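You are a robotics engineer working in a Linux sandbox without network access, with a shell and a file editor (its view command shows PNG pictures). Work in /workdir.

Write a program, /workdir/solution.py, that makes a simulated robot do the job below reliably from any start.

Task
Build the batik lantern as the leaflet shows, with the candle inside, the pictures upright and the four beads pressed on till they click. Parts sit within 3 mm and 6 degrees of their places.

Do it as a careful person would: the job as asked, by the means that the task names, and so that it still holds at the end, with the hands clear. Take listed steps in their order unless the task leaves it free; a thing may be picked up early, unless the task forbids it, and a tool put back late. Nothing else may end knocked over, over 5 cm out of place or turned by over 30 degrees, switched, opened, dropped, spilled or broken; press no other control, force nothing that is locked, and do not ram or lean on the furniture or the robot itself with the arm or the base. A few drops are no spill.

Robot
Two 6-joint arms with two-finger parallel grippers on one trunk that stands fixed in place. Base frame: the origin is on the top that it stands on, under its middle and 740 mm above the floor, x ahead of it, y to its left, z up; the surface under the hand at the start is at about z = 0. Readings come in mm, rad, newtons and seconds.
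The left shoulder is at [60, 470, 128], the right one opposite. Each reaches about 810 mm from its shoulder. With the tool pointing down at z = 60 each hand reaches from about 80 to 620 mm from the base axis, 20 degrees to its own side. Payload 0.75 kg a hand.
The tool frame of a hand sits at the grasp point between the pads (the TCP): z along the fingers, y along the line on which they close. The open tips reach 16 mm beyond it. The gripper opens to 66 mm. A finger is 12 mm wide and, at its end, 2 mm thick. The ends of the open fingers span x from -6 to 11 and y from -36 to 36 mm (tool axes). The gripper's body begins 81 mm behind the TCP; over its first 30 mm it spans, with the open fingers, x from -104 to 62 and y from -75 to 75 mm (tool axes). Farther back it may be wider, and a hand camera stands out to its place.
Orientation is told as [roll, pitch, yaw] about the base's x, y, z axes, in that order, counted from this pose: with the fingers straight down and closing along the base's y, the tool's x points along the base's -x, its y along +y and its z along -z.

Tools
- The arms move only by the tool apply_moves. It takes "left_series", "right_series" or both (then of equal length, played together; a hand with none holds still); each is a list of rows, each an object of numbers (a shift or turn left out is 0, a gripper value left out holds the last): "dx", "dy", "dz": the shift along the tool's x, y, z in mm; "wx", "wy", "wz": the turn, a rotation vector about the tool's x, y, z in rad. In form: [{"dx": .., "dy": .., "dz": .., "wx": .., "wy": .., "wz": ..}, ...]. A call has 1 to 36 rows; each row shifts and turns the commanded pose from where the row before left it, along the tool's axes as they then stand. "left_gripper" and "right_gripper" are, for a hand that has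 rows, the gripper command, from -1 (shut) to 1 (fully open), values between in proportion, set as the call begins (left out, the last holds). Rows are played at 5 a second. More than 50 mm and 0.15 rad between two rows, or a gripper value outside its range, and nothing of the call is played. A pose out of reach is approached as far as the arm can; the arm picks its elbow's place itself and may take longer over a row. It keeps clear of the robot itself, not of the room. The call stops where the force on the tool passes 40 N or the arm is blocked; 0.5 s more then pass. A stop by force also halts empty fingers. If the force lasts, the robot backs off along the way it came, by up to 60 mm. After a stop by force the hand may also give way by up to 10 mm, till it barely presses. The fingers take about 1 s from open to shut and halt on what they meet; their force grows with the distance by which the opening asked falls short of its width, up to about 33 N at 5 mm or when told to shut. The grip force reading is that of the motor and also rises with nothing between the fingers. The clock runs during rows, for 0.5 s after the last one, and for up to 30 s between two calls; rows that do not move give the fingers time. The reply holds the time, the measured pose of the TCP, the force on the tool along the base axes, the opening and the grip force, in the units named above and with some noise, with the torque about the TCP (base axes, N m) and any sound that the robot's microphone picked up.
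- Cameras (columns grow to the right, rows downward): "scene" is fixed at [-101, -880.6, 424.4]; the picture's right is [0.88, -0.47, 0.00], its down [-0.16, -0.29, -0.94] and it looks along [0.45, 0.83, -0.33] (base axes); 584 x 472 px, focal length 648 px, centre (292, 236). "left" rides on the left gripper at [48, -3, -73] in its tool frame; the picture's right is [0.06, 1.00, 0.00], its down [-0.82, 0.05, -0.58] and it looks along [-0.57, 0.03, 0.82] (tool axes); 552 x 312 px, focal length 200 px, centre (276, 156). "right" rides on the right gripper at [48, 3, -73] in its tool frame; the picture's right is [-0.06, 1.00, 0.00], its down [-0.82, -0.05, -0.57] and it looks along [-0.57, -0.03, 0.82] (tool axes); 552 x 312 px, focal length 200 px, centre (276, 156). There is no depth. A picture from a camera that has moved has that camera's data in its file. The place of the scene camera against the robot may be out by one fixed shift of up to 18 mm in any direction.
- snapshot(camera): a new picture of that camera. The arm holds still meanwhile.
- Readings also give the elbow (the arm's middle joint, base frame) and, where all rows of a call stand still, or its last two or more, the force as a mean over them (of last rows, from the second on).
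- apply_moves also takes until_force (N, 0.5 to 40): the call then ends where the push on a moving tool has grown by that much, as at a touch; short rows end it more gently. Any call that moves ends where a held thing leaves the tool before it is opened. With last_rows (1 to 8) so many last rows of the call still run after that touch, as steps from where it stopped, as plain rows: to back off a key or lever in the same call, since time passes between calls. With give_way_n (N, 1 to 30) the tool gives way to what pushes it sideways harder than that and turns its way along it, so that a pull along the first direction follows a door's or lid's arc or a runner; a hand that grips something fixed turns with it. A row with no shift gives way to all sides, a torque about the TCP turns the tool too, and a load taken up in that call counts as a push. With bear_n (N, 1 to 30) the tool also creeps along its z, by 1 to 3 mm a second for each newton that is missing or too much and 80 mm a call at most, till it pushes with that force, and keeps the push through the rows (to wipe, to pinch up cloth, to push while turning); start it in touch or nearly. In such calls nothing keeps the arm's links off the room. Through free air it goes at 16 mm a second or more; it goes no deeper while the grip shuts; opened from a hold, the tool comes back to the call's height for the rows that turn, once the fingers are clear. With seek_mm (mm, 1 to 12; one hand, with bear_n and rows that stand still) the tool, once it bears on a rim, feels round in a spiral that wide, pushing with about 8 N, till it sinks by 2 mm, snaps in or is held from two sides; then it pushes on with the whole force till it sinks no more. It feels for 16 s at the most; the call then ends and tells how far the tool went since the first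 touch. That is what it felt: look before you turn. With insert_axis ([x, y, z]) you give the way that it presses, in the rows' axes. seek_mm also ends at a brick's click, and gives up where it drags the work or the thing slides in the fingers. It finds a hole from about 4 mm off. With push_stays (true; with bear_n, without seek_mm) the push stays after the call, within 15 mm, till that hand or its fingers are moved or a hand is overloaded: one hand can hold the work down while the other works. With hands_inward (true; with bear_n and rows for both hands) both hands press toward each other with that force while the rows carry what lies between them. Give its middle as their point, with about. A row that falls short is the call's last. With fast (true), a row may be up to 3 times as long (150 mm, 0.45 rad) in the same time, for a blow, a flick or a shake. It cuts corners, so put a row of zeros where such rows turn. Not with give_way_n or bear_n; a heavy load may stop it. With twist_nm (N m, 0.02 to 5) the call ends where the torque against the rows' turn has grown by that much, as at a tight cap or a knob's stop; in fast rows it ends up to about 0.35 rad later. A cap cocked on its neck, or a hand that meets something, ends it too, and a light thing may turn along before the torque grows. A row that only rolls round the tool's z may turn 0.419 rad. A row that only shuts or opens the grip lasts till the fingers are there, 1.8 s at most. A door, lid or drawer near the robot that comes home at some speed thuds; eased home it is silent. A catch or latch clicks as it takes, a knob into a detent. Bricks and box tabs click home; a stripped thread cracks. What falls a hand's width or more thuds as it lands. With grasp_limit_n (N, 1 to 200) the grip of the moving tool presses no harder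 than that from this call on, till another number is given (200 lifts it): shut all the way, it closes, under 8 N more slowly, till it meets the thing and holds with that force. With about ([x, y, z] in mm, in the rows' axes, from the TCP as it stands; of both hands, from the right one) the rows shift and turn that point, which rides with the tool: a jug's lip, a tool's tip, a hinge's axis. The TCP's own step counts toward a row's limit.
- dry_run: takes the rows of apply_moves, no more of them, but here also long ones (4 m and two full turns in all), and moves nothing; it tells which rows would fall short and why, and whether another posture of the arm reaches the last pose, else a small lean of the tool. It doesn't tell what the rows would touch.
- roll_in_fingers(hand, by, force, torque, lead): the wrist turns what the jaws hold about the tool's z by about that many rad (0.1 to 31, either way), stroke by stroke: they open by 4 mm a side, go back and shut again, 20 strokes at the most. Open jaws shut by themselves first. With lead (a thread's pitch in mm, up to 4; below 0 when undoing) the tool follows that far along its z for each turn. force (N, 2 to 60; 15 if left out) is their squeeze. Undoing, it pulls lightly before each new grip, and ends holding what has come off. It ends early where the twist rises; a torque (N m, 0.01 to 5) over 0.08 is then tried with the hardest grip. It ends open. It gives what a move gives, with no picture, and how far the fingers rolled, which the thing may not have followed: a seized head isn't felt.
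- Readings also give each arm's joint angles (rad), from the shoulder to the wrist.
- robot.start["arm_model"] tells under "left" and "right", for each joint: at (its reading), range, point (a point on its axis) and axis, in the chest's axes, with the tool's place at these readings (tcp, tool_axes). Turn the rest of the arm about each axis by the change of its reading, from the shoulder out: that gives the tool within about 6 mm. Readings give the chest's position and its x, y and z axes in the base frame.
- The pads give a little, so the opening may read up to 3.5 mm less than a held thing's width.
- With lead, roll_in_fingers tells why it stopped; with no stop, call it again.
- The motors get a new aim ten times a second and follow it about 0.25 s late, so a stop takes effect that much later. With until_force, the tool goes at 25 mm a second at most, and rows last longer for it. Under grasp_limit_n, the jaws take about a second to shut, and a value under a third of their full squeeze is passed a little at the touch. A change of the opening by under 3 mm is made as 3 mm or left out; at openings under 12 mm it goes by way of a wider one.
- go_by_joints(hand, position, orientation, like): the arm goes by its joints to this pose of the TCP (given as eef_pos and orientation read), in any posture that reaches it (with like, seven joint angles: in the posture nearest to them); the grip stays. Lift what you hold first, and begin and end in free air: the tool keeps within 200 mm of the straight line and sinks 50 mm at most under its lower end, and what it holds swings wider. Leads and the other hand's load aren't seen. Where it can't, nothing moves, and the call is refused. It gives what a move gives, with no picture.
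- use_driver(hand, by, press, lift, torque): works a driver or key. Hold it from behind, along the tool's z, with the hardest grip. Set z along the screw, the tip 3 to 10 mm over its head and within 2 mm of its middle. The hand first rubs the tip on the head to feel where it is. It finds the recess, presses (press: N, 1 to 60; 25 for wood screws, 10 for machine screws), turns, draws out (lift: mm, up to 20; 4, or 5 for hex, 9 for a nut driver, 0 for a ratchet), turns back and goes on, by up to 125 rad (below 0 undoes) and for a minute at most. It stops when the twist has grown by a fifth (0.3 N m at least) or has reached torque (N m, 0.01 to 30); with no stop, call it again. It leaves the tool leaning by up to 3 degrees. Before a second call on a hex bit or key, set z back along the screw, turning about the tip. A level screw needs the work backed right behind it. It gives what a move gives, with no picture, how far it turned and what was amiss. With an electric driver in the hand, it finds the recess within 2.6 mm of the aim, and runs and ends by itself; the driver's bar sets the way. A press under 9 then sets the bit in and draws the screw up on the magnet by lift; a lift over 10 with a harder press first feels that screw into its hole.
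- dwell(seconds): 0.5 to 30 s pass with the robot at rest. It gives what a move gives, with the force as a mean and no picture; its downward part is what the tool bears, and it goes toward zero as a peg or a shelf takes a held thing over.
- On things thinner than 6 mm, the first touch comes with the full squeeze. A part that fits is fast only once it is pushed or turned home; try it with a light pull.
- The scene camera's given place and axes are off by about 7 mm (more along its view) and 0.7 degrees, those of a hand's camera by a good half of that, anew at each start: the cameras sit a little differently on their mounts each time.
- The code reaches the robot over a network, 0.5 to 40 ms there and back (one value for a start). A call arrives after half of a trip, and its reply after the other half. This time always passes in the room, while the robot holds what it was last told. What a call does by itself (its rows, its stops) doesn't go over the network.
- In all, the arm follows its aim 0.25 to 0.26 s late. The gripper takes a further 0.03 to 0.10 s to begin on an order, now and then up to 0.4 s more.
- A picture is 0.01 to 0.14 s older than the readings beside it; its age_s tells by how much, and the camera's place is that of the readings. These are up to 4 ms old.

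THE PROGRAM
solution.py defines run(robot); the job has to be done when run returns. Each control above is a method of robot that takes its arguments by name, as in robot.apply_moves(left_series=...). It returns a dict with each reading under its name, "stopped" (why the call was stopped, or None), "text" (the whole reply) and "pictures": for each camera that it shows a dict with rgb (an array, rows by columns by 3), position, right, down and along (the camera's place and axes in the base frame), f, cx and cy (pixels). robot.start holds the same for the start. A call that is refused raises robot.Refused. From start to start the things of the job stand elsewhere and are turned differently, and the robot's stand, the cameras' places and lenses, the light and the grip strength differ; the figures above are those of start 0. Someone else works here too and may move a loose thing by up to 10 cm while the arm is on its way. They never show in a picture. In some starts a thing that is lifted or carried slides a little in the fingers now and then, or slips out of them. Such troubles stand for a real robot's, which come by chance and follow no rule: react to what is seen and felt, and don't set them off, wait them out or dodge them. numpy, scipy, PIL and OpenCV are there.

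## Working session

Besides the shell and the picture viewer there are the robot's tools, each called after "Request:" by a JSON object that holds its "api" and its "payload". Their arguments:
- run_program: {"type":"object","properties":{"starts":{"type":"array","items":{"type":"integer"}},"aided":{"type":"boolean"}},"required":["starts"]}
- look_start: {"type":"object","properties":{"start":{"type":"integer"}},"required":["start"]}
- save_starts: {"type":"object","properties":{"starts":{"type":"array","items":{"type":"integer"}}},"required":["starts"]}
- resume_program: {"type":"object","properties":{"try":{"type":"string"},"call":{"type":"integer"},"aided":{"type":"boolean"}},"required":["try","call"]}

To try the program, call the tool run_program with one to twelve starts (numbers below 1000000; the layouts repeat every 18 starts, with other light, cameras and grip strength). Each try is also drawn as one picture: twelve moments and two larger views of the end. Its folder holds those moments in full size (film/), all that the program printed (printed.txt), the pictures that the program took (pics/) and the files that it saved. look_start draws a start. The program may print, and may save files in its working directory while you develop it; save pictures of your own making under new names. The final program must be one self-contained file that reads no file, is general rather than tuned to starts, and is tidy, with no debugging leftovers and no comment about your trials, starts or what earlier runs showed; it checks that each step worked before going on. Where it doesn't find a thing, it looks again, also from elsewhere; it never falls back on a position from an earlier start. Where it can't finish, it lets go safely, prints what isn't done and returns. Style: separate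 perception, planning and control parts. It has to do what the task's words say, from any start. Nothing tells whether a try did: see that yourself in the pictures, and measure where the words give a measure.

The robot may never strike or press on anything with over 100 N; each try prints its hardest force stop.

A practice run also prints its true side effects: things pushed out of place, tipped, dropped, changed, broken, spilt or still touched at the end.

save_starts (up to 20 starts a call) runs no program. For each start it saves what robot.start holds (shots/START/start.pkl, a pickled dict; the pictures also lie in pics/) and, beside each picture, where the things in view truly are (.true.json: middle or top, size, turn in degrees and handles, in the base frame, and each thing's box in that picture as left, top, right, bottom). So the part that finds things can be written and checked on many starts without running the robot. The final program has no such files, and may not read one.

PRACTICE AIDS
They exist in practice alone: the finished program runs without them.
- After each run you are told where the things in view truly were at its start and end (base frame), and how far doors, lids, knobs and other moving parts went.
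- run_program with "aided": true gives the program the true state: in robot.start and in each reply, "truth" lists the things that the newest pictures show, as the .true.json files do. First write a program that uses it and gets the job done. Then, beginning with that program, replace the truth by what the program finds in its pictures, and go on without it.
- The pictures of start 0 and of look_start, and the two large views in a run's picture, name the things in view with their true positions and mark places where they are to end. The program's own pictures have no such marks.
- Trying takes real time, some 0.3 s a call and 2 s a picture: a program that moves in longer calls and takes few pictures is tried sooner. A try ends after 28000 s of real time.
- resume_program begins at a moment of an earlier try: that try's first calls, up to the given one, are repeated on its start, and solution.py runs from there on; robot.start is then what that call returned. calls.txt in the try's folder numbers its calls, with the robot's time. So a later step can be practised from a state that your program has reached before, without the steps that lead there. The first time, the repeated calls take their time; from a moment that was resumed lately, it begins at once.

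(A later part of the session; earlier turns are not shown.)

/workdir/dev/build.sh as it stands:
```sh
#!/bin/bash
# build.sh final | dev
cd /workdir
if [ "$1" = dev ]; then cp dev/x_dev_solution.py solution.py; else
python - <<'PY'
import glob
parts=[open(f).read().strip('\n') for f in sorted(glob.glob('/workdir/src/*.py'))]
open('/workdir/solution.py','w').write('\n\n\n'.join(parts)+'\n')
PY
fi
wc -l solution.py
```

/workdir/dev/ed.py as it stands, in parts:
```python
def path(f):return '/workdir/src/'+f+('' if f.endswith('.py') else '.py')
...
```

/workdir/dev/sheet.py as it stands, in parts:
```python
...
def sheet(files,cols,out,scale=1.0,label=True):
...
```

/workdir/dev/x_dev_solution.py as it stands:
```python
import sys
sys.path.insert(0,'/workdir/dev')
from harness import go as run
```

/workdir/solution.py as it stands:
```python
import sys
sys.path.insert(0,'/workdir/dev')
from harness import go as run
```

```bash
cd /workdir; cat src/g_bench.py
```

```text
# ======================================================================================
# Perception, part 5: the things on the bench
# ======================================================================================

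WIDE = (10, 8, 6, 4, 2.5, 2)
NEAR = (5, 3.5, 2.5, 2)
GOOD_FIT = 0.62
LEAFLET_LEAN = 20 * DEG
ROUND = ("candle", "bead")
PANES = ("flower pane", "fish pane")
HOLDERS = {"base": SOCKETS + SLOTS, "post rack": POST_PLACES, "pane rack": PANE_PLACES}
COUNTS = {"base": 1, "candle": 1, "post": 4, "flower pane": 2, "fish pane": 2, "roof": 1, "bead": 4}


def quarter_turns(pose, count=4):
    return [pose @ turn(z=2 * np.pi * k / count) for k in range(count)]


def distance_to(body, points):
    """How far points are from the boxes round a body's blocks; below zero inside them."""
    local = apply(inverse(body.pose), points)
    distances = []
    for low, high in body.shape.boxes:
        x, y, z = np.maximum(low - local, local - high).T
        deepest = np.maximum(np.maximum(x, y), z)
        distances.append(np.where(deepest < 0, deepest, np.sqrt(sum(np.maximum(k, 0) ** 2 for k in (x, y, z)))))
    return np.min(distances, axis=0)


class Bench:
    """Knows where everything is."""

    def __init__(self, linkages):
        self.calibration = Calibration(linkages)
        self.things = []
        feet = [(POLE_FOOT, (0, 0))] + [(ARM_FOOT, linkage.shoulder[:2]) for linkage in linkages]
        self.fixtures = [Body("foot", shape, flat(*place, yaw)) for shape, place in feet for yaw in (0, np.pi / 4)]
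        self.fixtures.append(Body("pole", POLE, POLE_POSE))

    def add(self, kind, local, parent=None):
        self.things.append(Body(kind, SHAPES[kind], local, parent))
        return self.things[-1]

    def all(self, *kinds):
        return [thing for thing in self.things if thing.name in kinds]

    def one(self, kind):
        if not self.all(kind):
            raise Trouble(f"the {kind} was not found")
        return self.all(kind)[0]

    def family(self, body):
        return [thing for thing in self.things if body in thing.chain()]

    @staticmethod
    def drop(body):
        """The body is taken to stand on the table, under where it was."""
        body.parent, body.local = None, flat(*body.place[:2], yaw_of(body.pose))

    def sight(self, view, body, leeway, reaches=NEAR):
        """The sighting of a standing thing in one view, or None if it does not show well there."""
        seen = apply(inverse(view.camera.pose), body.place)
        if seen[2] < 30 or not view.inside(view.pixels(seen), -60):
            return None
        before = body.local
        fit = Fit([view], self.family(body), {body: leeway}, self.things, reaches)
        least = 8 if body.name in ROUND else 60
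        sighting = Sighting(view, body, fit) if fit.quality(body) > GOOD_FIT and fit.support(body) > least else None
        body.local = before
        return sighting

    def calibrate(self, views, widths=(30, 10, 5, 4)):
        self.calibration.solve(widths)
        for view in views:
            view.reckon()

    def sight_all(self, views, bodies, leeway, reaches=NEAR):
        sightings = [s for s in self.calibration.sightings if s.body not in bodies or s.view not in map(id, views)]
        sightings += filter(None, [self.sight(view, body, leeway, reaches) for view in views for body in bodies])
        self.calibration.sightings = sightings
        self.calibrate(views)

    def find_plates(self, views):
        """Finds the base and the roof in single views, as the arms' errors are still unknown."""
        for view in views:
            plan = Plan([view])
            for kind in ("base", "roof"):
                for pose in plan.find(kind, least=0.45):
                    known = self.all(kind)
                    body = known[0] if known else self.add(kind, pose)
                    before = body.local
                    body.local = min(quarter_turns(pose), key=lambda p: gap(p, before)[1])
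                    sighting = self.sight(view, body, spread(25, 25, 5, 10), WIDE)
                    body.local = before
                    if sighting and sighting.quality > 0.68:
                        self.calibration.sightings.append(sighting)
                    elif not known:
                        self.things.remove(body)
        self.calibrate(views, (100, 30, 10, 5, 4))

    def find_racks(self, views):
        plan = Plan(views)
        for pose in [] if self.all("post rack") else plan.find("post rack"):
            rack = self.add("post rack", pose)
            for place in POST_PLACES:
                self.add("post", place, rack)
        for pose in [] if self.all("pane rack") else plan.find("pane rack"):
            rack = self.add("pane rack", pose)
            for place in PANE_PLACES:
                self.add("flower pane", place, rack)
            self.tell_panes(views)

    def tell_panes(self, views):
        """The two panes that show most pink and least blue are those with flowers."""
        panes = self.all(*PANES)
        window = np.array([(x, 0, z) for x in np.linspace(-22, 22, 5) for z in np.linspace(30, 85, 5)])
        pinkness = np.zeros(len(panes))
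        for view in views:
            contrast = view.likeness(PINK) - view.likeness(BLUE)
            for k, pane in enumerate(panes):
                points = apply(pane.pose, window)
                pixels = view.project(points)
                others = [thing for thing in self.things if thing is not pane] + view.fingers
                shown = view.inside(pixels) & ~hidden(points, view.camera.place, others)
                pinkness[k] += contrast[tuple(pixels[shown].round().astype(int).T[::-1])].sum()
        for rank, k in enumerate(np.argsort(pinkness)):
            panes[k].name = "fish pane" if rank < 2 else "flower pane"
            panes[k].shape = SHAPES[panes[k].name]

    def tell_grooves(self, views, post, favour=0.0):
        """Turns a post's model to where its grooves show, with some favour for how it stands; tells if it did."""
        scores, poses = [], quarter_turns(post.local)
        for post.local in poses:
            score = 0.0 if scores else favour
            for view in views:
                before = post.local
                fit = Fit([view], [post], {post: spread(1.5, 1, 0.5, 1)}, self.things, (3, 2))
                score += fit.support(post) - 0.6 * fit.count(post)
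                post.local = before
            scores.append(score)
        post.local = poses[int(np.argmax(scores))]
        return np.argmax(scores) > 0

    def find_leaflet(self, views):
        self.fixtures = [body for body in self.fixtures if body.name != "leaflet"]
        for pose in Plan(views).find("leaflet"):
            self.fixtures.append(Body("leaflet", box_shape((0, -215, 0), (100, 215, 285)), pose @ turn(y=LEAFLET_LEAN)))

    def find_small(self, views, kind, wanted):
        """Adds things of a small kind till there are as many as wanted."""
        for pose in Plan(views).find(kind, 12, 0.2):
            others = self.things + self.fixtures
            if len(self.all(kind)) < wanted and min(distance_to(other, pose[:3, 3] + 5 * UP) for other in others) > 6:
                body = self.add(kind, pose)
                sightings = list(filter(None, [self.sight(view, body, spread(4, 1)) for view in views]))
                if len(sightings) >= min(2, len(views)):
                    self.calibration.sightings += sightings
                else:
                    self.things.remove(body)
        self.calibrate(views, (10, 4))

    def shows(self, views, body):
        sightings = list(filter(None, [self.sight(view, body, spread(5, 2, 1, 2), WIDE) for view in views]))
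        return sightings if len(sightings) >= 2 else []

    def find_in_holder(self, views, part):
        """A post or a pane that was lost may stand in the socket or slot that was nearest."""
        seats = [(holder, local) for holder in self.all(*HOLDERS)
                 for place in HOLDERS[holder.name] for local in quarter_turns(place)]
        part.parent, part.local = min(seats, key=lambda seat: np.dot(gap(seat[0].pose @ seat[1], part.pose), (1, 50)))
        if not self.shows(views, part):
            self.things.remove(part)

    def find_again(self, views):
        """Looks for the standing things where they were, then elsewhere; small ones are found anew."""
        standing = [thing for thing in self.things if thing.parent is None]
        for body in [thing for thing in standing if thing.name in TEMPLATES]:
            self.calibration.release(body)
            before, sightings = body.local, self.shows(views, body)
            if not sightings and body.name in ROUND:
                self.things.remove(body)
            elif not sightings:
                for pose in Plan(views).find(body.name, 4, 0.15):
                    equals = quarter_turns(pose, 2 if "rack" in body.name else 4)
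                    body.local = min(equals, key=lambda equal: gap(equal, before)[1])
                    sightings = self.shows(views, body)
                    if sightings:
                        break
                else:
                    body.local = before
            self.calibration.sightings += sightings
        self.calibrate(views, (10, 4))
        for part in [thing for thing in standing if thing.name not in TEMPLATES]:
            self.find_in_holder(views, part)
        self.find_small(views, "candle", 1)
        self.find_small(views, "bead", 4)

    def missing(self):
        return [kind for kind, count in COUNTS.items() if len(self.all(kind)) < count]

    def survey(self, views):
        """Finds what is still missing in views that cover the table."""
        self.find_plates(views)
        self.find_racks(views)
        marks = self.all("base", "roof", "post rack", "pane rack")
        self.sight_all(views, marks, spread(10, 5, 2, 3), WIDE)
        for post in self.all("post"):
            self.tell_grooves(sorted(views, key=lambda v: np.linalg.norm(v.camera.place - post.place))[:6], post)
        self.sight_all(views, marks, spread(3, 2, 1, 1))
        self.find_leaflet(views)
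        self.find_small(views, "candle", 1)
        self.find_small(views, "bead", 4)
```

```bash
cd /workdir; rm -rf src_052; cp -r src src_052; dev/build.sh final; awk 'length>120' solution.py; python -c "import solution; print('ok')"; python -m pyflakes solution.py 2>&1 | head; grep -nE "open\(|truth|pickle|print\(" solution.py; rm -rf __pycache__; cp solution.py dev/solution_053.py
```

```text
2176 solution.py
ok
python3.13: No module named pyflakes
2075:                print(f"Trouble: {trouble}.")
2172:        print(f"Stopped: {trouble}.")
2176:    print("Not done: " + "; ".join(job.not_done()) if job.not_done() else "The lantern is built.")
```

Request:
{"api": "run_program", "payload": {"starts": [147,148,149,150,151,152,153,154,155,156,157,158]}}

```text
start 147: the program ran to its end; ended at 1019 s after 617 calls; force stops 0; side effects: none; picture: runs/053_start147/film.png
truly, at the start (base frame, mm): lantern base middle [87.0, -171.0, 9.0], turned -150.0 degrees; battery candle middle [134.0, 277.0, 25.0], turned -150.0 degrees; grooved post middle [401.0, 231.0, 72.0], turned -91.0 degrees; grooved post middle [400.0, 176.0, 72.0], turned -1.0 degrees; grooved post middle [399.0, 121.0, 72.0], turned -91.0 degrees; grooved post middle [398.0, 66.0, 72.0], turned 179.0 degrees; flower pane middle [459.0, -240.0, 58.0], turned -108.0 degrees; flower pane middle [480.0, -351.0, 58.0], turned -108.0 degrees; fish pane middle [429.0, -335.0, 58.0], turned -108.0 degrees; fish pane middle [510.0, -256.0, 58.0], turned -108.0 degrees; lantern roof middle [459.0, -78.0, 22.0], turned 179.0 degrees; corner bead middle [250.0, 73.0, 9.0], turned 98.0 degrees; corner bead middle [278.0, 156.0, 9.0], turned 50.0 degrees; corner bead middle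 [377.0, 388.0, 9.0], turned -159.0 degrees; corner bead middle [195.0, 401.0, 9.0], turned 75.0 degrees; post rack middle [400.0, 148.0, 8.0], turned -91.0 degrees
truly, at the end (base frame, mm): lantern base middle [184.0, -49.0, 9.0], turned 135.0 degrees; grooved post middle [124.0, -49.0, 72.0], turned -45.0 degrees; grooved post middle [184.0, -108.0, 72.0], turned 45.0 degrees; grooved post middle [184.0, 11.0, 72.0], turned -135.0 degrees; grooved post middle [243.0, -49.0, 72.0], turned 135.0 degrees; flower pane middle [154.0, -79.0, 70.0], turned -45.0 degrees; fish pane middle [213.0, -79.0, 70.0], turned -135.0 degrees; lantern roof middle [183.0, -49.0, 145.0], turned 135.0 degrees; corner bead middle [183.0, 11.0, 138.0], turned -18.0 degrees; corner bead middle [243.0, -49.0, 138.0], turned 83.0 degrees; corner bead middle [124.0, -49.0, 138.0], turned 83.0 degrees; corner bead middle [183.0, -109.0, 138.0], turned 149.0 degrees; pane rack middle [470.0, -296.0, 12.0], turned -107.0 degrees; post rack middle [399.0, 149.0, 8.0], turned -91.0 degrees
The lantern is built.

start 148: the program ran to its end; ended at 919 s after 582 calls; force stops 0; side effects: none; picture: runs/053_start148/film.png
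truly, at the start (base frame, mm): lantern base middle [63.0, 141.0, 9.0], turned 72.0 degrees; battery candle middle [439.0, -34.0, 25.0], turned 31.0 degrees; grooved post middle [302.0, 185.0, 72.0], turned -75.0 degrees; grooved post middle [317.0, 132.0, 72.0], turned 15.0 degrees; grooved post middle [332.0, 79.0, 72.0], turned -75.0 degrees; grooved post middle [346.0, 26.0, 72.0], turned -165.0 degrees; flower pane middle [314.0, -345.0, 58.0], turned -88.0 degrees; flower pane middle [371.0, -443.0, 58.0], turned -88.0 degrees; fish pane middle [317.0, -445.0, 58.0], turned -88.0 degrees; fish pane middle [368.0, -343.0, 58.0], turned -88.0 degrees; lantern roof middle [310.0, -150.0, 22.0], turned -141.0 degrees; corner bead middle [446.0, 288.0, 9.0], turned 47.0 degrees; corner bead middle [321.0, 397.0, 9.0], turned -121.0 degrees; corner bead middle [454.0, 152.0, 9.0], turned 68.0 degrees; corner bead middle [377.0, -37.0, 9.0], turned 39.0 degrees; post rack middle [324.0, 106.0, 8.0], turned -75.0 degrees
truly, at the end (base frame, mm): lantern base middle [176.0, -37.0, 9.0], turned 29.0 degrees; grooved post middle [192.0, 19.0, 72.0], turned -151.0 degrees; grooved post middle [160.0, -94.0, 72.0], turned 29.0 degrees; grooved post middle [119.0, -21.0, 72.0], turned -61.0 degrees; grooved post middle [233.0, -53.0, 72.0], turned 119.0 degrees; flower pane middle [139.0, -58.0, 70.0], turned -61.0 degrees; fish pane middle [197.0, -74.0, 70.0], turned -151.0 degrees; fish pane middle [156.0, -1.0, 70.0], turned -151.0 degrees; lantern roof middle [176.0, -37.0, 145.0], turned -61.0 degrees; corner bead middle [233.0, -53.0, 138.0], turned 34.0 degrees; corner bead middle [192.0, 19.0, 138.0], turned 171.0 degrees; corner bead middle [119.0, -21.0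, 138.0], turned -156.0 degrees; corner bead middle [160.0, -94.0, 138.0], turned 13.0 degrees; pane rack middle [342.0, -395.0, 12.0], turned -88.0 degrees; post rack middle [325.0, 106.0, 8.0], turned -75.0 degrees
The lantern is built.

start 149: the program ran to its end; ended at 1008 s after 591 calls; force stops 0; side effects: none; picture: runs/053_start149/film.png
truly, at the start (base frame, mm): lantern base middle [376.0, 100.0, 9.0], turned -135.0 degrees; battery candle middle [397.0, -64.0, 25.0], turned 174.0 degrees; grooved post middle [330.0, 432.0, 72.0], turned -105.0 degrees; grooved post middle [317.0, 379.0, 72.0], turned -15.0 degrees; grooved post middle [303.0, 326.0, 72.0], turned -105.0 degrees; grooved post middle [289.0, 272.0, 72.0], turned 165.0 degrees; flower pane middle [266.0, -86.0, 58.0], turned -117.0 degrees; flower pane middle [268.0, -200.0, 58.0], turned -117.0 degrees; fish pane middle [220.0, -175.0, 58.0], turned -117.0 degrees; fish pane middle [314.0, -111.0, 58.0], turned -117.0 degrees; lantern roof middle [128.0, 128.0, 22.0], turned 160.0 degrees; corner bead middle [245.0, 513.0, 9.0], turned 9.0 degrees; corner bead middle [205.0, 318.0, 9.0], turned -14.0 degrees; corner bead middle [407.0, 473.0, 9.0], turned 117.0 degrees; corner bead middle [212.0, 369.0, 9.0], turned 85.0 degrees; pane rack middle [267.0, -143.0, 12.0], turned -117.0 degrees
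truly, at the end (base frame, mm): lantern base middle [174.0, -52.0, 9.0], turned 60.0 degrees; grooved post middle [116.0, -67.0, 72.0], turned -30.0 degrees; grooved post middle [231.0, -37.0, 72.0], turned 149.0 degrees; grooved post middle [159.0, 6.0, 72.0], turned -120.0 degrees; flower pane middle [195.0, -15.0, 70.0], turned -30.0 degrees; fish pane middle [137.0, -30.0, 70.0], turned -120.0 degrees; lantern roof middle [174.0, -51.0, 145.0], turned 150.0 degrees; corner bead middle [231.0, -37.0, 138.0], turned 168.0 degrees; corner bead middle [159.0, 6.0, 138.0], turned -36.0 degrees; corner bead middle [116.0, -67.0, 138.0], turned 82.0 degrees; corner bead middle [189.0, -109.0, 138.0], turned -48.0 degrees; post rack middle [308.0, 353.0, 8.0], turned -104.0 degrees; pane rack middle [267.0, -145.0, 12.0], turned -117.0 degrees
The lantern is built.

start 150: the program ran to its end; ended at 1046 s after 681 calls; force stops 0; side effects: none; picture: runs/053_start150/film.png
truly, at the start (base frame, mm): lantern base middle [137.0, -111.0, 9.0], turned 60.0 degrees; battery candle middle [360.0, -160.0, 25.0], turned -93.0 degrees; grooved post middle [348.0, 259.0, 72.0], turned -103.0 degrees; grooved post middle [335.0, 206.0, 72.0], turned -13.0 degrees; grooved post middle [323.0, 152.0, 72.0], turned -103.0 degrees; grooved post middle [311.0, 98.0, 72.0], turned 167.0 degrees; flower pane middle [392.0, -298.0, 58.0], turned -106.0 degrees; flower pane middle [417.0, -409.0, 58.0], turned -106.0 degrees; fish pane middle [365.0, -394.0, 58.0], turned -106.0 degrees; fish pane middle [444.0, -312.0, 58.0], turned -106.0 degrees; lantern roof middle [230.0, -292.0, 22.0], turned -173.0 degrees; corner bead middle [214.0, 64.0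, 9.0], turned -38.0 degrees; corner bead middle [288.0, -83.0, 9.0], turned -143.0 degrees; corner bead middle [61.0, 262.0, 9.0], turned 35.0 degrees; corner bead middle [345.0, -111.0, 9.0], turned 71.0 degrees; post rack middle [329.0, 179.0, 8.0], turned -103.0 degrees
truly, at the end (base frame, mm): lantern base middle [171.0, -44.0, 9.0], turned 44.0 degrees; grooved post middle [172.0, 15.0, 72.0], turned -136.0 degrees; grooved post middle [231.0, -45.0, 72.0], turned 134.0 degrees; grooved post middle [112.0, -43.0, 72.0], turned -46.0 degrees; grooved post middle [171.0, -103.0, 72.0], turned 44.0 degrees; flower pane middle [141.0, -73.0, 70.0], turned -46.0 degrees; lantern roof middle [171.0, -44.0, 145.0], turned -136.0 degrees; corner bead middle [173.0, 15.0, 138.0], turned -178.0 degrees; corner bead middle [171.0, -103.0, 138.0], turned 117.0 degrees; corner bead middle [112.0, -43.0, 138.0], turned -12.0 degrees; corner bead middle [231.0, -45.0, 138.0], turned 40.0 degrees; pane rack middle [405.0, -353.0, 12.0], turned -106.0 degrees; post rack middle [329.0, 179.0, 8.0], turned -103.0 degrees
The lantern is built.

start 151: the program ran to its end; ended at 1014 s after 643 calls; force stops 0; side effects: none; picture: runs/053_start151/film.png
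truly, at the start (base frame, mm): lantern base middle [390.0, -173.0, 9.0], turned 32.0 degrees; battery candle middle [106.0, 279.0, 25.0], turned 4.0 degrees; grooved post middle [349.0, 200.0, 72.0], turned -92.0 degrees; grooved post middle [348.0, 145.0, 72.0], turned -2.0 degrees; grooved post middle [346.0, 90.0, 72.0], turned -92.0 degrees; grooved post middle [344.0, 35.0, 72.0], turned 178.0 degrees; flower pane middle [469.0, -334.0, 58.0], turned -116.0 degrees; flower pane middle [473.0, -448.0, 58.0], turned -116.0 degrees; fish pane middle [425.0, -424.0, 58.0], turned -116.0 degrees; fish pane middle [517.0, -358.0, 58.0], turned -116.0 degrees; lantern roof middle [140.0, -264.0, 22.0], turned -57.0 degrees; corner bead middle [206.0, 22.0, 9.0], turned -80.0 degrees; corner bead middle [151.0, 17.0, 9.0], turned -19.0 degrees; corner bead middle [467.0, 132.0, 9.0], turned 96.0 degrees; corner bead middle [261.0, 157.0, 9.0], turned -60.0 degrees; post rack middle [347.0, 118.0, 8.0], turned -92.0 degrees
truly, at the end (base frame, mm): lantern base middle [175.0, -36.0, 9.0], turned 29.0 degrees; grooved post middle [118.0, -19.0, 72.0], turned -61.0 degrees; grooved post middle [158.0, -93.0, 72.0], turned 29.0 degrees; grooved post middle [192.0, 21.0, 72.0], turned -152.0 degrees; grooved post middle [232.0, -53.0, 72.0], turned 119.0 degrees; flower pane middle [138.0, -55.0, 70.0], turned -62.0 degrees; fish pane middle [155.0, 1.0, 70.0], turned -151.0 degrees; fish pane middle [195.0, -73.0, 70.0], turned -152.0 degrees; lantern roof middle [175.0, -36.0, 145.0], turned -61.0 degrees; corner bead middle [232.0, -53.0, 138.0], turned 37.0 degrees; corner bead middle [118.0, -19.0, 138.0], turned -176.0 degrees; corner bead middle [192.0,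 21.0, 138.0], turned -168.0 degrees; corner bead middle [158.0, -92.0, 138.0], turned -127.0 degrees; pane rack middle [471.0, -391.0, 12.0], turned -116.0 degrees; post rack middle [347.0, 118.0, 8.0], turned -92.0 degrees
The lantern is built.

start 152: the program ran to its end; ended at 1210 s after 756 calls; force stops 0; side effects: none; picture: runs/053_start152/film.png
truly, at the start (base frame, mm): lantern base middle [291.0, -70.0, 9.0], turned 28.0 degrees; battery candle middle [464.0, 91.0, 25.0], turned 1.0 degrees; grooved post middle [334.0, 241.0, 72.0], turned -92.0 degrees; grooved post middle [332.0, 186.0, 72.0], turned -2.0 degrees; grooved post middle [330.0, 131.0, 72.0], turned -92.0 degrees; grooved post middle [328.0, 76.0, 72.0], turned 178.0 degrees; flower pane middle [388.0, -291.0, 58.0], turned -75.0 degrees; flower pane middle [466.0, -374.0, 58.0], turned -75.0 degrees; fish pane middle [414.0, -387.0, 58.0], turned -75.0 degrees; fish pane middle [441.0, -277.0, 58.0], turned -75.0 degrees; lantern roof middle [159.0, -310.0, 22.0], turned 47.0 degrees; corner bead middle [115.0, -36.0, 9.0], turned -93.0 degrees; corner bead middle [69.0, 262.0, 9.0], turned 162.0 degrees; corner bead middle [353.0, 334.0, 9.0], turned -98.0 degrees; corner bead middle [71.0, 83.0, 9.0], turned 82.0 degrees; post rack middle [331.0, 159.0, 8.0], turned -92.0 degrees
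truly, at the end (base frame, mm): lantern base middle [174.0, -32.0, 9.0], turned 32.0 degrees; grooved post middle [117.0, -18.0, 72.0], turned -58.0 degrees; grooved post middle [188.0, 26.0, 72.0], turned -148.0 degrees; grooved post middle [232.0, -45.0, 72.0], turned 122.0 degrees; flower pane middle [210.0, -9.0, 70.0], turned 122.0 degrees; fish pane middle [152.0, 4.0, 70.0], turned 32.0 degrees; lantern roof middle [174.0, -31.0, 145.0], turned 32.0 degrees; corner bead middle [188.0, 26.0, 138.0], turned -152.0 degrees; corner bead middle [117.0, -18.0, 138.0], turned -143.0 degrees; corner bead middle [232.0, -45.0, 138.0], turned -108.0 degrees; corner bead middle [161.0, -90.0, 138.0], turned 114.0 degrees; pane rack middle [426.0, -333.0, 12.0], turned -75.0 degrees; post rack middle [330.0, 160.0, 8.0], turned -92.0 degrees
Trouble: the candle is not where it was.
The lantern is built.

start 153: the program ran to its end; ended at 901 s after 535 calls; force stops 0; side effects: none; picture: runs/053_start153/film.png
truly, at the start (base frame, mm): lantern base middle [215.0, -64.0, 9.0], turned 26.0 degrees; battery candle middle [78.0, 165.0, 25.0], turned -54.0 degrees; grooved post middle [264.0, 313.0, 72.0], turned -98.0 degrees; grooved post middle [257.0, 258.0, 72.0], turned -8.0 degrees; grooved post middle [249.0, 204.0, 72.0], turned -98.0 degrees; grooved post middle [241.0, 149.0, 72.0], turned 172.0 degrees; flower pane middle [370.0, -243.0, 58.0], turned -80.0 degrees; flower pane middle [440.0, -333.0, 58.0], turned -80.0 degrees; fish pane middle [387.0, -342.0, 58.0], turned -80.0 degrees; fish pane middle [423.0, -234.0, 58.0], turned -80.0 degrees; lantern roof middle [116.0, -251.0, 22.0], turned 6.0 degrees; corner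 bead middle [50.0, 256.0, 9.0], turned 70.0 degrees; corner bead middle [334.0, 226.0, 9.0], turned -44.0 degrees; corner bead middle [374.0, 347.0, 9.0], turned -79.0 degrees; corner bead middle [407.0, -50.0, 9.0], turned -49.0 degrees; post rack middle [253.0, 231.0, 8.0], turned -98.0 degrees
truly, at the end (base frame, mm): lantern base middle [217.0, -62.0, 9.0], turned 27.0 degrees; grooved post middle [161.0, -43.0, 72.0], turned -63.0 degrees; grooved post middle [235.0, -5.0, 72.0], turned -153.0 degrees; grooved post middle [274.0, -80.0, 72.0], turned 117.0 degrees; grooved post middle [199.0, -118.0, 72.0], turned 27.0 degrees; flower pane middle [236.0, -99.0, 70.0], turned -153.0 degrees; flower pane middle [198.0, -24.0, 70.0], turned -153.0 degrees; lantern roof middle [217.0, -61.0, 145.0], turned 27.0 degrees; corner bead middle [235.0, -5.0, 138.0], turned 84.0 degrees; corner bead middle [161.0, -43.0, 138.0], turned -19.0 degrees; corner bead middle [273.0, -80.0, 138.0], turned -158.0 degrees; corner bead middle [199.0, -118.0, 138.0], turned -73.0 degrees; pane rack middle [404.0, -288.0, 12.0], turned -81.0 degrees; post rack middle [253.0, 231.0, 8.0], turned -98.0 degrees
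The lantern is built.

start 154: the program ran to its end; ended at 951 s after 566 calls; force stops 0; side effects: none; picture: runs/053_start154/film.png
truly, at the start (base frame, mm): lantern base middle [333.0, 6.0, 9.0], turned -7.0 degrees; battery candle middle [24.0, 253.0, 25.0], turned -164.0 degrees; grooved post middle [261.0, 296.0, 72.0], turned -87.0 degrees; grooved post middle [264.0, 241.0, 72.0], turned 3.0 degrees; grooved post middle [266.0, 186.0, 72.0], turned -87.0 degrees; grooved post middle [269.0, 131.0, 72.0], turned -177.0 degrees; flower pane middle [372.0, -318.0, 58.0], turned -95.0 degrees; flower pane middle [417.0, -423.0, 58.0], turned -95.0 degrees; fish pane middle [363.0, -418.0, 58.0], turned -95.0 degrees; fish pane middle [426.0, -323.0, 58.0], turned -95.0 degrees; lantern roof middle [213.0, -283.0, 22.0], turned -98.0 degrees; corner bead middle [93.0, 157.0, 9.0], turned -170.0 degrees; corner bead middle [362.0, 285.0, 9.0], turned -166.0 degrees; corner bead middle [218.0, -174.0, 9.0], turned -80.0 degrees; corner bead middle [196.0, 301.0, 9.0], turned 137.0 degrees; post rack middle [265.0, 214.0, 8.0], turned -87.0 degrees
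truly, at the end (base frame, mm): lantern base middle [173.0, -36.0, 9.0], turned 30.0 degrees; grooved post middle [116.0, -21.0, 72.0], turned -59.0 degrees; grooved post middle [158.0, -94.0, 72.0], turned 30.0 degrees; grooved post middle [189.0, 21.0, 72.0], turned -150.0 degrees; flower pane middle [137.0, -57.0, 70.0], turned -60.0 degrees; fish pane middle [152.0, 0.0, 70.0], turned -150.0 degrees; lantern roof middle [173.0, -36.0, 145.0], turned -60.0 degrees; corner bead middle [116.0, -21.0, 138.0], turned -145.0 degrees; corner bead middle [231.0, -52.0, 138.0], turned -172.0 degrees; corner bead middle [158.0, -94.0, 138.0], turned 69.0 degrees; corner bead middle [189.0, 20.0, 138.0], turned 61.0 degrees; pane rack middle [393.0, -371.0, 12.0], turned -95.0 degrees; post rack middle [265.0, 215.0, 8.0], turned -87.0 degrees
The lantern is built.

start 155: the program ran to its end; ended at 1237 s after 769 calls; force stops 0; side effects: none; picture: runs/053_start155/film.png
truly, at the start (base frame, mm): lantern base middle [169.0, -55.0, 9.0], turned 169.0 degrees; battery candle middle [31.0, 97.0, 25.0], turned 57.0 degrees; grooved post middle [164.0, 279.0, 72.0], turned -75.0 degrees; grooved post middle [178.0, 226.0, 72.0], turned 15.0 degrees; grooved post middle [192.0, 173.0, 72.0], turned -75.0 degrees; grooved post middle [206.0, 120.0, 72.0], turned -165.0 degrees; flower pane middle [201.0, -222.0, 58.0], turned -80.0 degrees; flower pane middle [272.0, -311.0, 58.0], turned -80.0 degrees; fish pane middle [219.0, -320.0, 58.0], turned -80.0 degrees; fish pane middle [254.0, -212.0, 58.0], turned -80.0 degrees; lantern roof middle [344.0, -22.0, 22.0], turned -126.0 degrees; corner bead middle [207.0, 60.0, 9.0], turned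 79.0 degrees; corner bead middle [67.0, 330.0, 9.0], turned 33.0 degrees; corner bead middle [297.0, 149.0, 9.0], turned -10.0 degrees; corner bead middle [312.0, 406.0, 9.0], turned 123.0 degrees; pane rack middle [237.0, -266.0, 12.0], turned -80.0 degrees
truly, at the end (base frame, mm): lantern base middle [175.0, -35.0, 9.0], turned 121.0 degrees; grooved post middle [233.0, -49.0, 72.0], turned 121.0 degrees; grooved post middle [161.0, -92.0, 72.0], turned 31.0 degrees; grooved post middle [117.0, -20.0, 72.0], turned -59.0 degrees; grooved post middle [190.0, 23.0, 72.0], turned -149.0 degrees; fish pane middle [139.0, -56.0, 70.0], turned -59.0 degrees; lantern roof middle [175.0, -35.0, 145.0], turned -59.0 degrees; corner bead middle [190.0, 23.0, 138.0], turned 102.0 degrees; corner bead middle [117.0, -20.0, 138.0], turned -109.0 degrees; corner bead middle [233.0, -49.0, 138.0], turned 31.0 degrees; corner bead middle [161.0, -92.0, 138.0], turned 29.0 degrees; pane rack middle [236.0, -264.0, 12.0], turned -81.0 degrees; post rack middle [185.0, 200.0, 8.0], turned -75.0 degrees
Trouble: the candle is not where it was.
The lantern is built.

start 156: the program ran to its end; ended at 1059 s after 700 calls; force stops 0; side effects: none; picture: runs/053_start156/film.png
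truly, at the start (base frame, mm): lantern base middle [183.0, -56.0, 9.0], turned 123.0 degrees; battery candle middle [366.0, 257.0, 25.0], turned 115.0 degrees; grooved post middle [273.0, 257.0, 72.0], turned -85.0 degrees; grooved post middle [277.0, 202.0, 72.0], turned 5.0 degrees; grooved post middle [281.0, 147.0, 72.0], turned -85.0 degrees; grooved post middle [286.0, 92.0, 72.0], turned -175.0 degrees; flower pane middle [334.0, -301.0, 58.0], turned -105.0 degrees; flower pane middle [361.0, -411.0, 58.0], turned -105.0 degrees; fish pane middle [309.0, -398.0, 58.0], turned -105.0 degrees; fish pane middle [387.0, -314.0, 58.0], turned -105.0 degrees; lantern roof middle [83.0, -241.0, 22.0], turned 102.0 degrees; corner bead middle [205.0, 229.0, 9.0], turned -47.0 degrees; corner bead middle [267.0, 379.0, 9.0], turned -116.0 degrees; corner bead middle [305.0, 6.0, 9.0], turned -82.0 degrees; corner bead middle [400.0, -79.0, 9.0], turned -44.0 degrees; post rack middle [279.0, 175.0, 8.0], turned -85.0 degrees
truly, at the end (base frame, mm): lantern base middle [183.0, -53.0, 9.0], turned 123.0 degrees; grooved post middle [196.0, 5.0, 72.0], turned -147.0 degrees; grooved post middle [171.0, -111.0, 72.0], turned 32.0 degrees; grooved post middle [125.0, -40.0, 72.0], turned -58.0 degrees; grooved post middle [242.0, -66.0, 72.0], turned 123.0 degrees; flower pane middle [148.0, -76.0, 70.0], turned -57.0 degrees; fish pane middle [161.0, -17.0, 70.0], turned -147.0 degrees; fish pane middle [206.0, -88.0, 70.0], turned -148.0 degrees; lantern roof middle [183.0, -53.0, 145.0], turned 122.0 degrees; corner bead middle [125.0, -40.0, 138.0], turned -76.0 degrees; corner bead middle [196.0, 5.0, 138.0], turned -171.0 degrees; corner bead middle [171.0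, -111.0, 138.0], turned 19.0 degrees; corner bead middle [242.0, -66.0, 138.0], turned -105.0 degrees; pane rack middle [348.0, -356.0, 12.0], turned -104.0 degrees; post rack middle [280.0, 175.0, 8.0], turned -86.0 degrees
The lantern is built.

start 157: the program ran to its end; ended at 1030 s after 662 calls; force stops 0; side effects: none; picture: runs/053_start157/film.png
truly, at the start (base frame, mm): lantern base middle [385.0, -131.0, 9.0], turned 97.0 degrees; battery candle middle [242.0, -173.0, 25.0], turned 49.0 degrees; grooved post middle [253.0, 235.0, 72.0], turned -80.0 degrees; grooved post middle [263.0, 181.0, 72.0], turned 10.0 degrees; grooved post middle [272.0, 127.0, 72.0], turned -80.0 degrees; grooved post middle [282.0, 73.0, 72.0], turned -170.0 degrees; flower pane middle [309.0, -301.0, 58.0], turned -65.0 degrees; flower pane middle [400.0, -369.0, 58.0], turned -65.0 degrees; fish pane middle [351.0, -392.0, 58.0], turned -65.0 degrees; fish pane middle [358.0, -279.0, 58.0], turned -65.0 degrees; lantern roof middle [126.0, -289.0, 22.0], turned -7.0 degrees; corner bead middle [353.0, 17.0, 9.0], turned 121.0 degrees; corner bead middle [119.0, 122.0, 9.0], turned 119.0 degrees; corner bead middle [241.0, 333.0, 9.0], turned 74.0 degrees; corner bead middle [406.0, 273.0, 9.0], turned 106.0 degrees; post rack middle [268.0, 154.0, 8.0], turned -80.0 degrees
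truly, at the end (base frame, mm): lantern base middle [176.0, -39.0, 9.0], turned 119.0 degrees; grooved post middle [192.0, 18.0, 72.0], turned -151.0 degrees; grooved post middle [160.0, -96.0, 72.0], turned 29.0 degrees; grooved post middle [119.0, -22.0, 72.0], turned -61.0 degrees; grooved post middle [233.0, -54.0, 72.0], turned 119.0 degrees; flower pane middle [140.0, -59.0, 70.0], turned -60.0 degrees; fish pane middle [197.0, -75.0, 70.0], turned 29.0 degrees; fish pane middle [156.0, -2.0, 70.0], turned -151.0 degrees; lantern roof middle [177.0, -38.0, 145.0], turned 29.0 degrees; corner bead middle [160.0, -95.0, 138.0], turned 68.0 degrees; corner bead middle [234.0, -54.0, 138.0], turned -138.0 degrees; corner bead middle [192.0, 18.0, 138.0], turned 27.0 degrees; corner bead middle [119.0, -22.0, 138.0], turned 98.0 degrees; pane rack middle [356.0, -335.0, 12.0], turned -66.0 degrees; post rack middle [267.0, 156.0, 8.0], turned -80.0 degrees
The lantern is built.

start 158: the program ran to its end; ended at 946 s after 582 calls; force stops 0; side effects: none; picture: runs/053_start158/film.png
truly, at the start (base frame, mm): lantern base middle [460.0, -78.0, 9.0], turned 3.0 degrees; battery candle middle [488.0, 53.0, 25.0], turned -83.0 degrees; grooved post middle [318.0, 232.0, 72.0], turned -97.0 degrees; grooved post middle [311.0, 177.0, 72.0], turned -7.0 degrees; grooved post middle [304.0, 123.0, 72.0], turned -97.0 degrees; grooved post middle [297.0, 68.0, 72.0], turned 173.0 degrees; flower pane middle [420.0, -285.0, 58.0], turned -114.0 degrees; flower pane middle [429.0, -399.0, 58.0], turned -114.0 degrees; fish pane middle [380.0, -377.0, 58.0], turned -114.0 degrees; fish pane middle [470.0, -307.0, 58.0], turned -114.0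 degrees; lantern roof middle [240.0, -297.0, 22.0], turned -109.0 degrees; corner bead middle [394.0, 234.0, 9.0], turned -115.0 degrees; corner bead middle [376.0, 102.0, 9.0], turned 29.0 degrees; corner bead middle [83.0, 105.0, 9.0], turned 47.0 degrees; post rack middle [307.0, 150.0, 8.0], turned -97.0 degrees; pane rack middle [425.0, -342.0, 12.0], turned -114.0 degrees
truly, at the end (base frame, mm): lantern base middle [173.0, -34.0, 9.0], turned -60.0 degrees; grooved post middle [188.0, 23.0, 72.0], turned -150.0 degrees; grooved post middle [158.0, -92.0, 72.0], turned 31.0 degrees; grooved post middle [115.0, -19.0, 72.0], turned -59.0 degrees; grooved post middle [230.0, -49.0, 72.0], turned 120.0 degrees; flower pane middle [137.0, -56.0, 70.0], turned -60.0 degrees; fish pane middle [194.0, -70.0, 70.0], turned -150.0 degrees; lantern roof middle [173.0, -34.0, 145.0], turned -60.0 degrees; corner bead middle [230.0, -49.0, 138.0], turned -141.0 degrees; corner bead middle [188.0, 23.0, 138.0], turned 13.0 degrees; corner bead middle [158.0, -92.0, 138.0], turned 103.0 degrees; pane rack middle [423.0, -343.0, 12.0], turned -114.0 degrees; post rack middle [307.0, 151.0, 8.0], turned -97.0 degrees
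The lantern is built.
```

View /workdir/runs/053_start158/film.png

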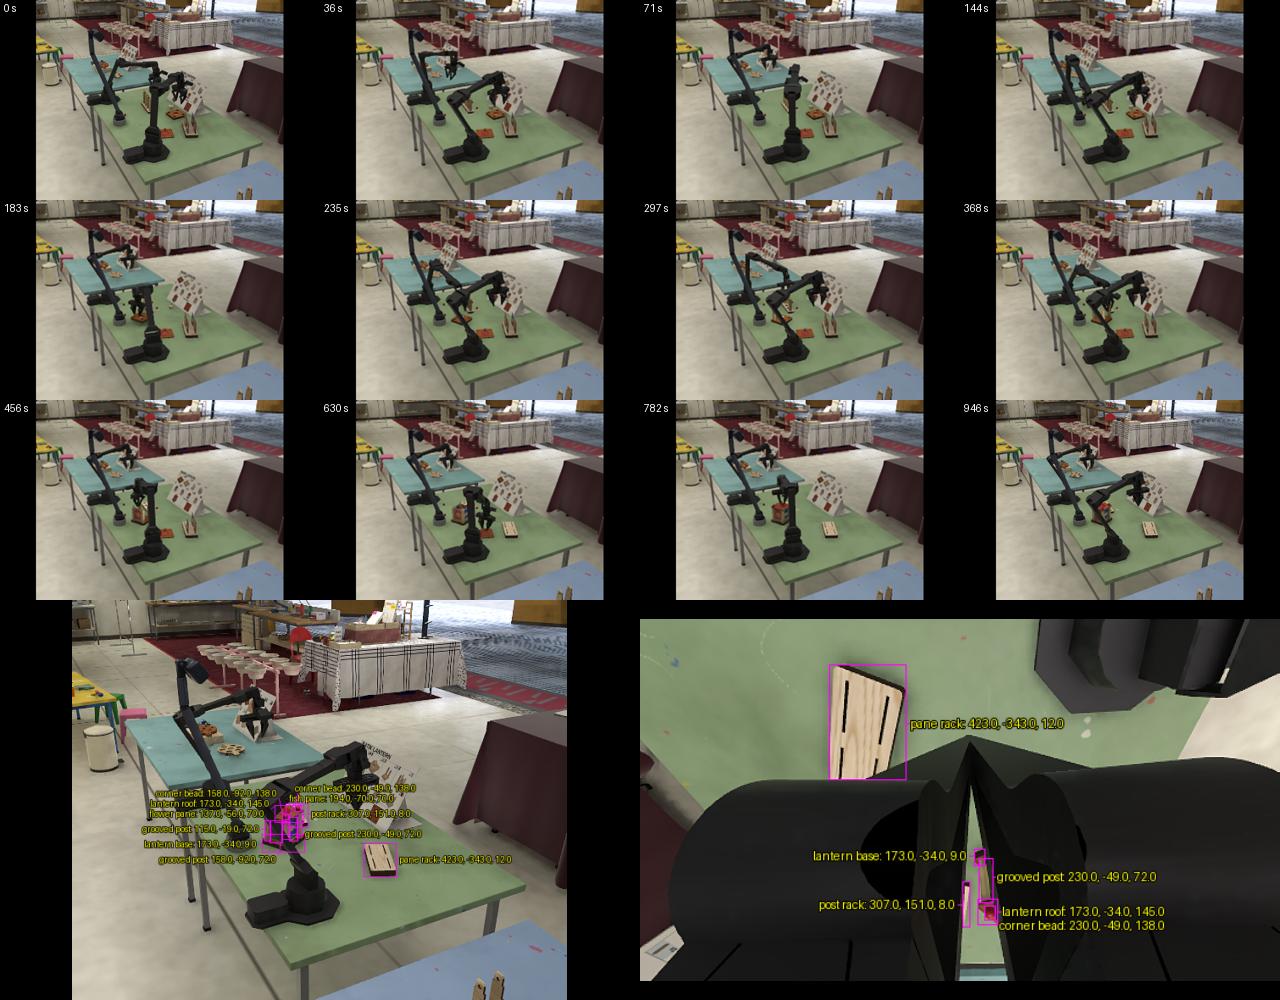

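```bash
cd /workdir; ls runs/053_start158 runs/053_start158/film; ls runs/053_start158/pics | tail -6; tail -5 runs/053_start158/calls.txt | cut -c1-250; grep -ci "snap\b\|click" runs/053_*/calls.txt | head -12; cat dev/sheet.py
```

```text
runs/053_start158:
calls.txt
film
film.png
pics
printed.txt
solution.py

runs/053_start158/film:
00_0s.png
01_36s.png
02_71s.png
03_144s.png
04_183s.png
05_235s.png
06_297s.png
07_368s.png
08_456s.png
09_630s.png
10_782s.png
11_946s.png
599_left.json
599_left.png
613_left.json
613_left.png
616_left.json
616_left.png
578 935.9 s apply_moves
579 938.7 s apply_moves
580 940.1 s apply_moves
581 941.4 s apply_moves
582 945.6 s apply_moves
runs/053_start147/calls.txt:0
runs/053_start148/calls.txt:0
runs/053_start149/calls.txt:0
runs/053_start150/calls.txt:0
runs/053_start151/calls.txt:0
runs/053_start152/calls.txt:0
runs/053_start153/calls.txt:0
runs/053_start154/calls.txt:0
runs/053_start155/calls.txt:0
runs/053_start156/calls.txt:0
runs/053_start157/calls.txt:0
runs/053_start158/calls.txt:0
import cv2,numpy as np,sys
def sheet(files,cols,out,scale=1.0,label=True):
    ims=[]
    for f in files:
        im=cv2.imread(f) if isinstance(f,str) else f
        if scale!=1: im=cv2.resize(im,None,fx=scale,fy=scale,interpolation=cv2.INTER_CUBIC if scale>1 else cv2.INTER_AREA)
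        if label and isinstance(f,str):
            im=im.copy();t='/'.join(f.split('/')[-3::2]) if 'shots' in f else f.split('/')[-1]
            cv2.putText(im,t,(3,im.shape[0]-5),0,0.45,(0,255,255),1)
        ims.append(im)
    h=max(i.shape[0] for i in ims);w=max(i.shape[1] for i in ims)
    ims=[cv2.copyMakeBorder(i,0,h-i.shape[0],0,w-i.shape[1],0) for i in ims]
    while len(ims)%cols: ims.append(np.zeros_like(ims[0]))
    cv2.imwrite(out,np.vstack([np.hstack(ims[i:i+cols]) for i in range(0,len(ims),cols)]))
if __name__=='__main__':
    sheet(sys.argv[4:],int(sys.argv[2]),sys.argv[1],float(sys.argv[3]))
```

```bash
cd /workdir; cat > dev/ends.py <<'PY'
import sys,glob,json,cv2,numpy as np
sys.path.insert(0,'/workdir/dev')
from sheet import sheet
run=sys.argv[1]; ims=[]; mids=[]
for d in sorted(glob.glob(f'/workdir/runs/{run}_start*')):
    fs=sorted(glob.glob(d+'/pics/*.png'),key=lambda f:int(f.split('/')[-1].split('_')[0]))
    def cam(f):
        return json.load(open(f[:-3]+'json'))
    def lab(f):
        im=cv2.imread(f)[:250,106:446].copy();cv2.putText(im,d[-3:]+' '+f.split('/')[-1][:-4],(3,14),0,0.5,(0,255,255),1);return im
    ims.append(lab(fs[-1]))
    print(d[-3:],len(fs),end='; ')
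sheet(ims,4,f'/workdir/v/ends_{run}.png')
PY
python dev/ends.py 053; ls runs/053_start158/pics/*.png | wc -l; cat runs/053_start158/pics/616_left.json | head -c 600
```

```text
147 112; 148 118; 149 109; 150 138; 151 128; 152 149; 153 104; 154 107; 155 161; 156 127; 157 128; 158 112; 112
{"position": [188.4, 68.5, 253.8], "right": [0.9995, 0.0325, 0.0051], "down": [0.0241, -0.8267, 0.5621], "along": [0.0225, -0.5617, -0.827], "f": 200.1, "cx": 276.0, "cy": 156.0, "age_s": 0.105}
```

View /workdir/v/ends_053.png

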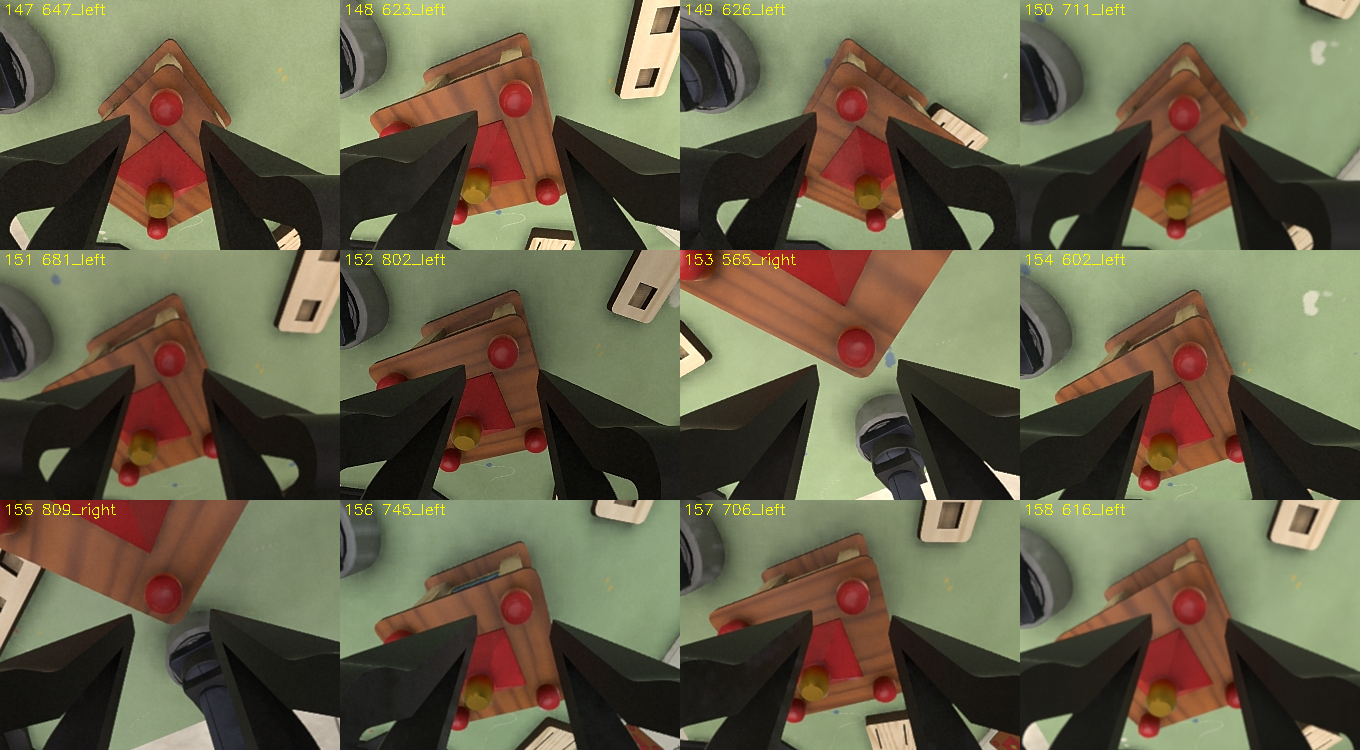

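```bash
cd /workdir; cat > dev/mids.py <<'PY'
import sys,glob,json,cv2,numpy as np
sys.path.insert(0,'/workdir/dev')
from sheet import sheet
run=sys.argv[1]; ims=[]
for d in sorted(glob.glob(f'/workdir/runs/{run}_start*')):
    fs=sorted(glob.glob(d+'/pics/*.png'),key=lambda f:int(f.split('/')[-1].split('_')[0]))
    P=[np.array(json.load(open(f[:-3]+'json'))['position']) for f in fs]
    # the last picture over the lantern that shows cream (the candle) and no large red area (the roof)
    best=None
    for f,p in zip(fs,P):
        if np.hypot(p[0]-180,p[1]+45)<150 and p[2]>180:
            im=cv2.imread(f).astype(float);b,g,r=im[...,0],im[...,1],im[...,2]
            red=((r>2.6*g)&(r>70)&(b>0.8*g)).sum()
            if red<500:best=f
    im=cv2.imread(best)[:290,106:446].copy();cv2.putText(im,d[-3:]+' '+best.split('/')[-1][:-4],(3,14),0,0.5,(0,255,255),1);ims.append(im)
sheet(ims,4,f'/workdir/v/mids_{run}.png')
PY
python dev/mids.py 053; python dev/sheet.py v/e158.png 4 0.6 $(ls runs/053_start158/pics/*.png | sort -t/ -k4 -n | tail -22 | awk 'NR%3==1')
```

```text
(no output)
```

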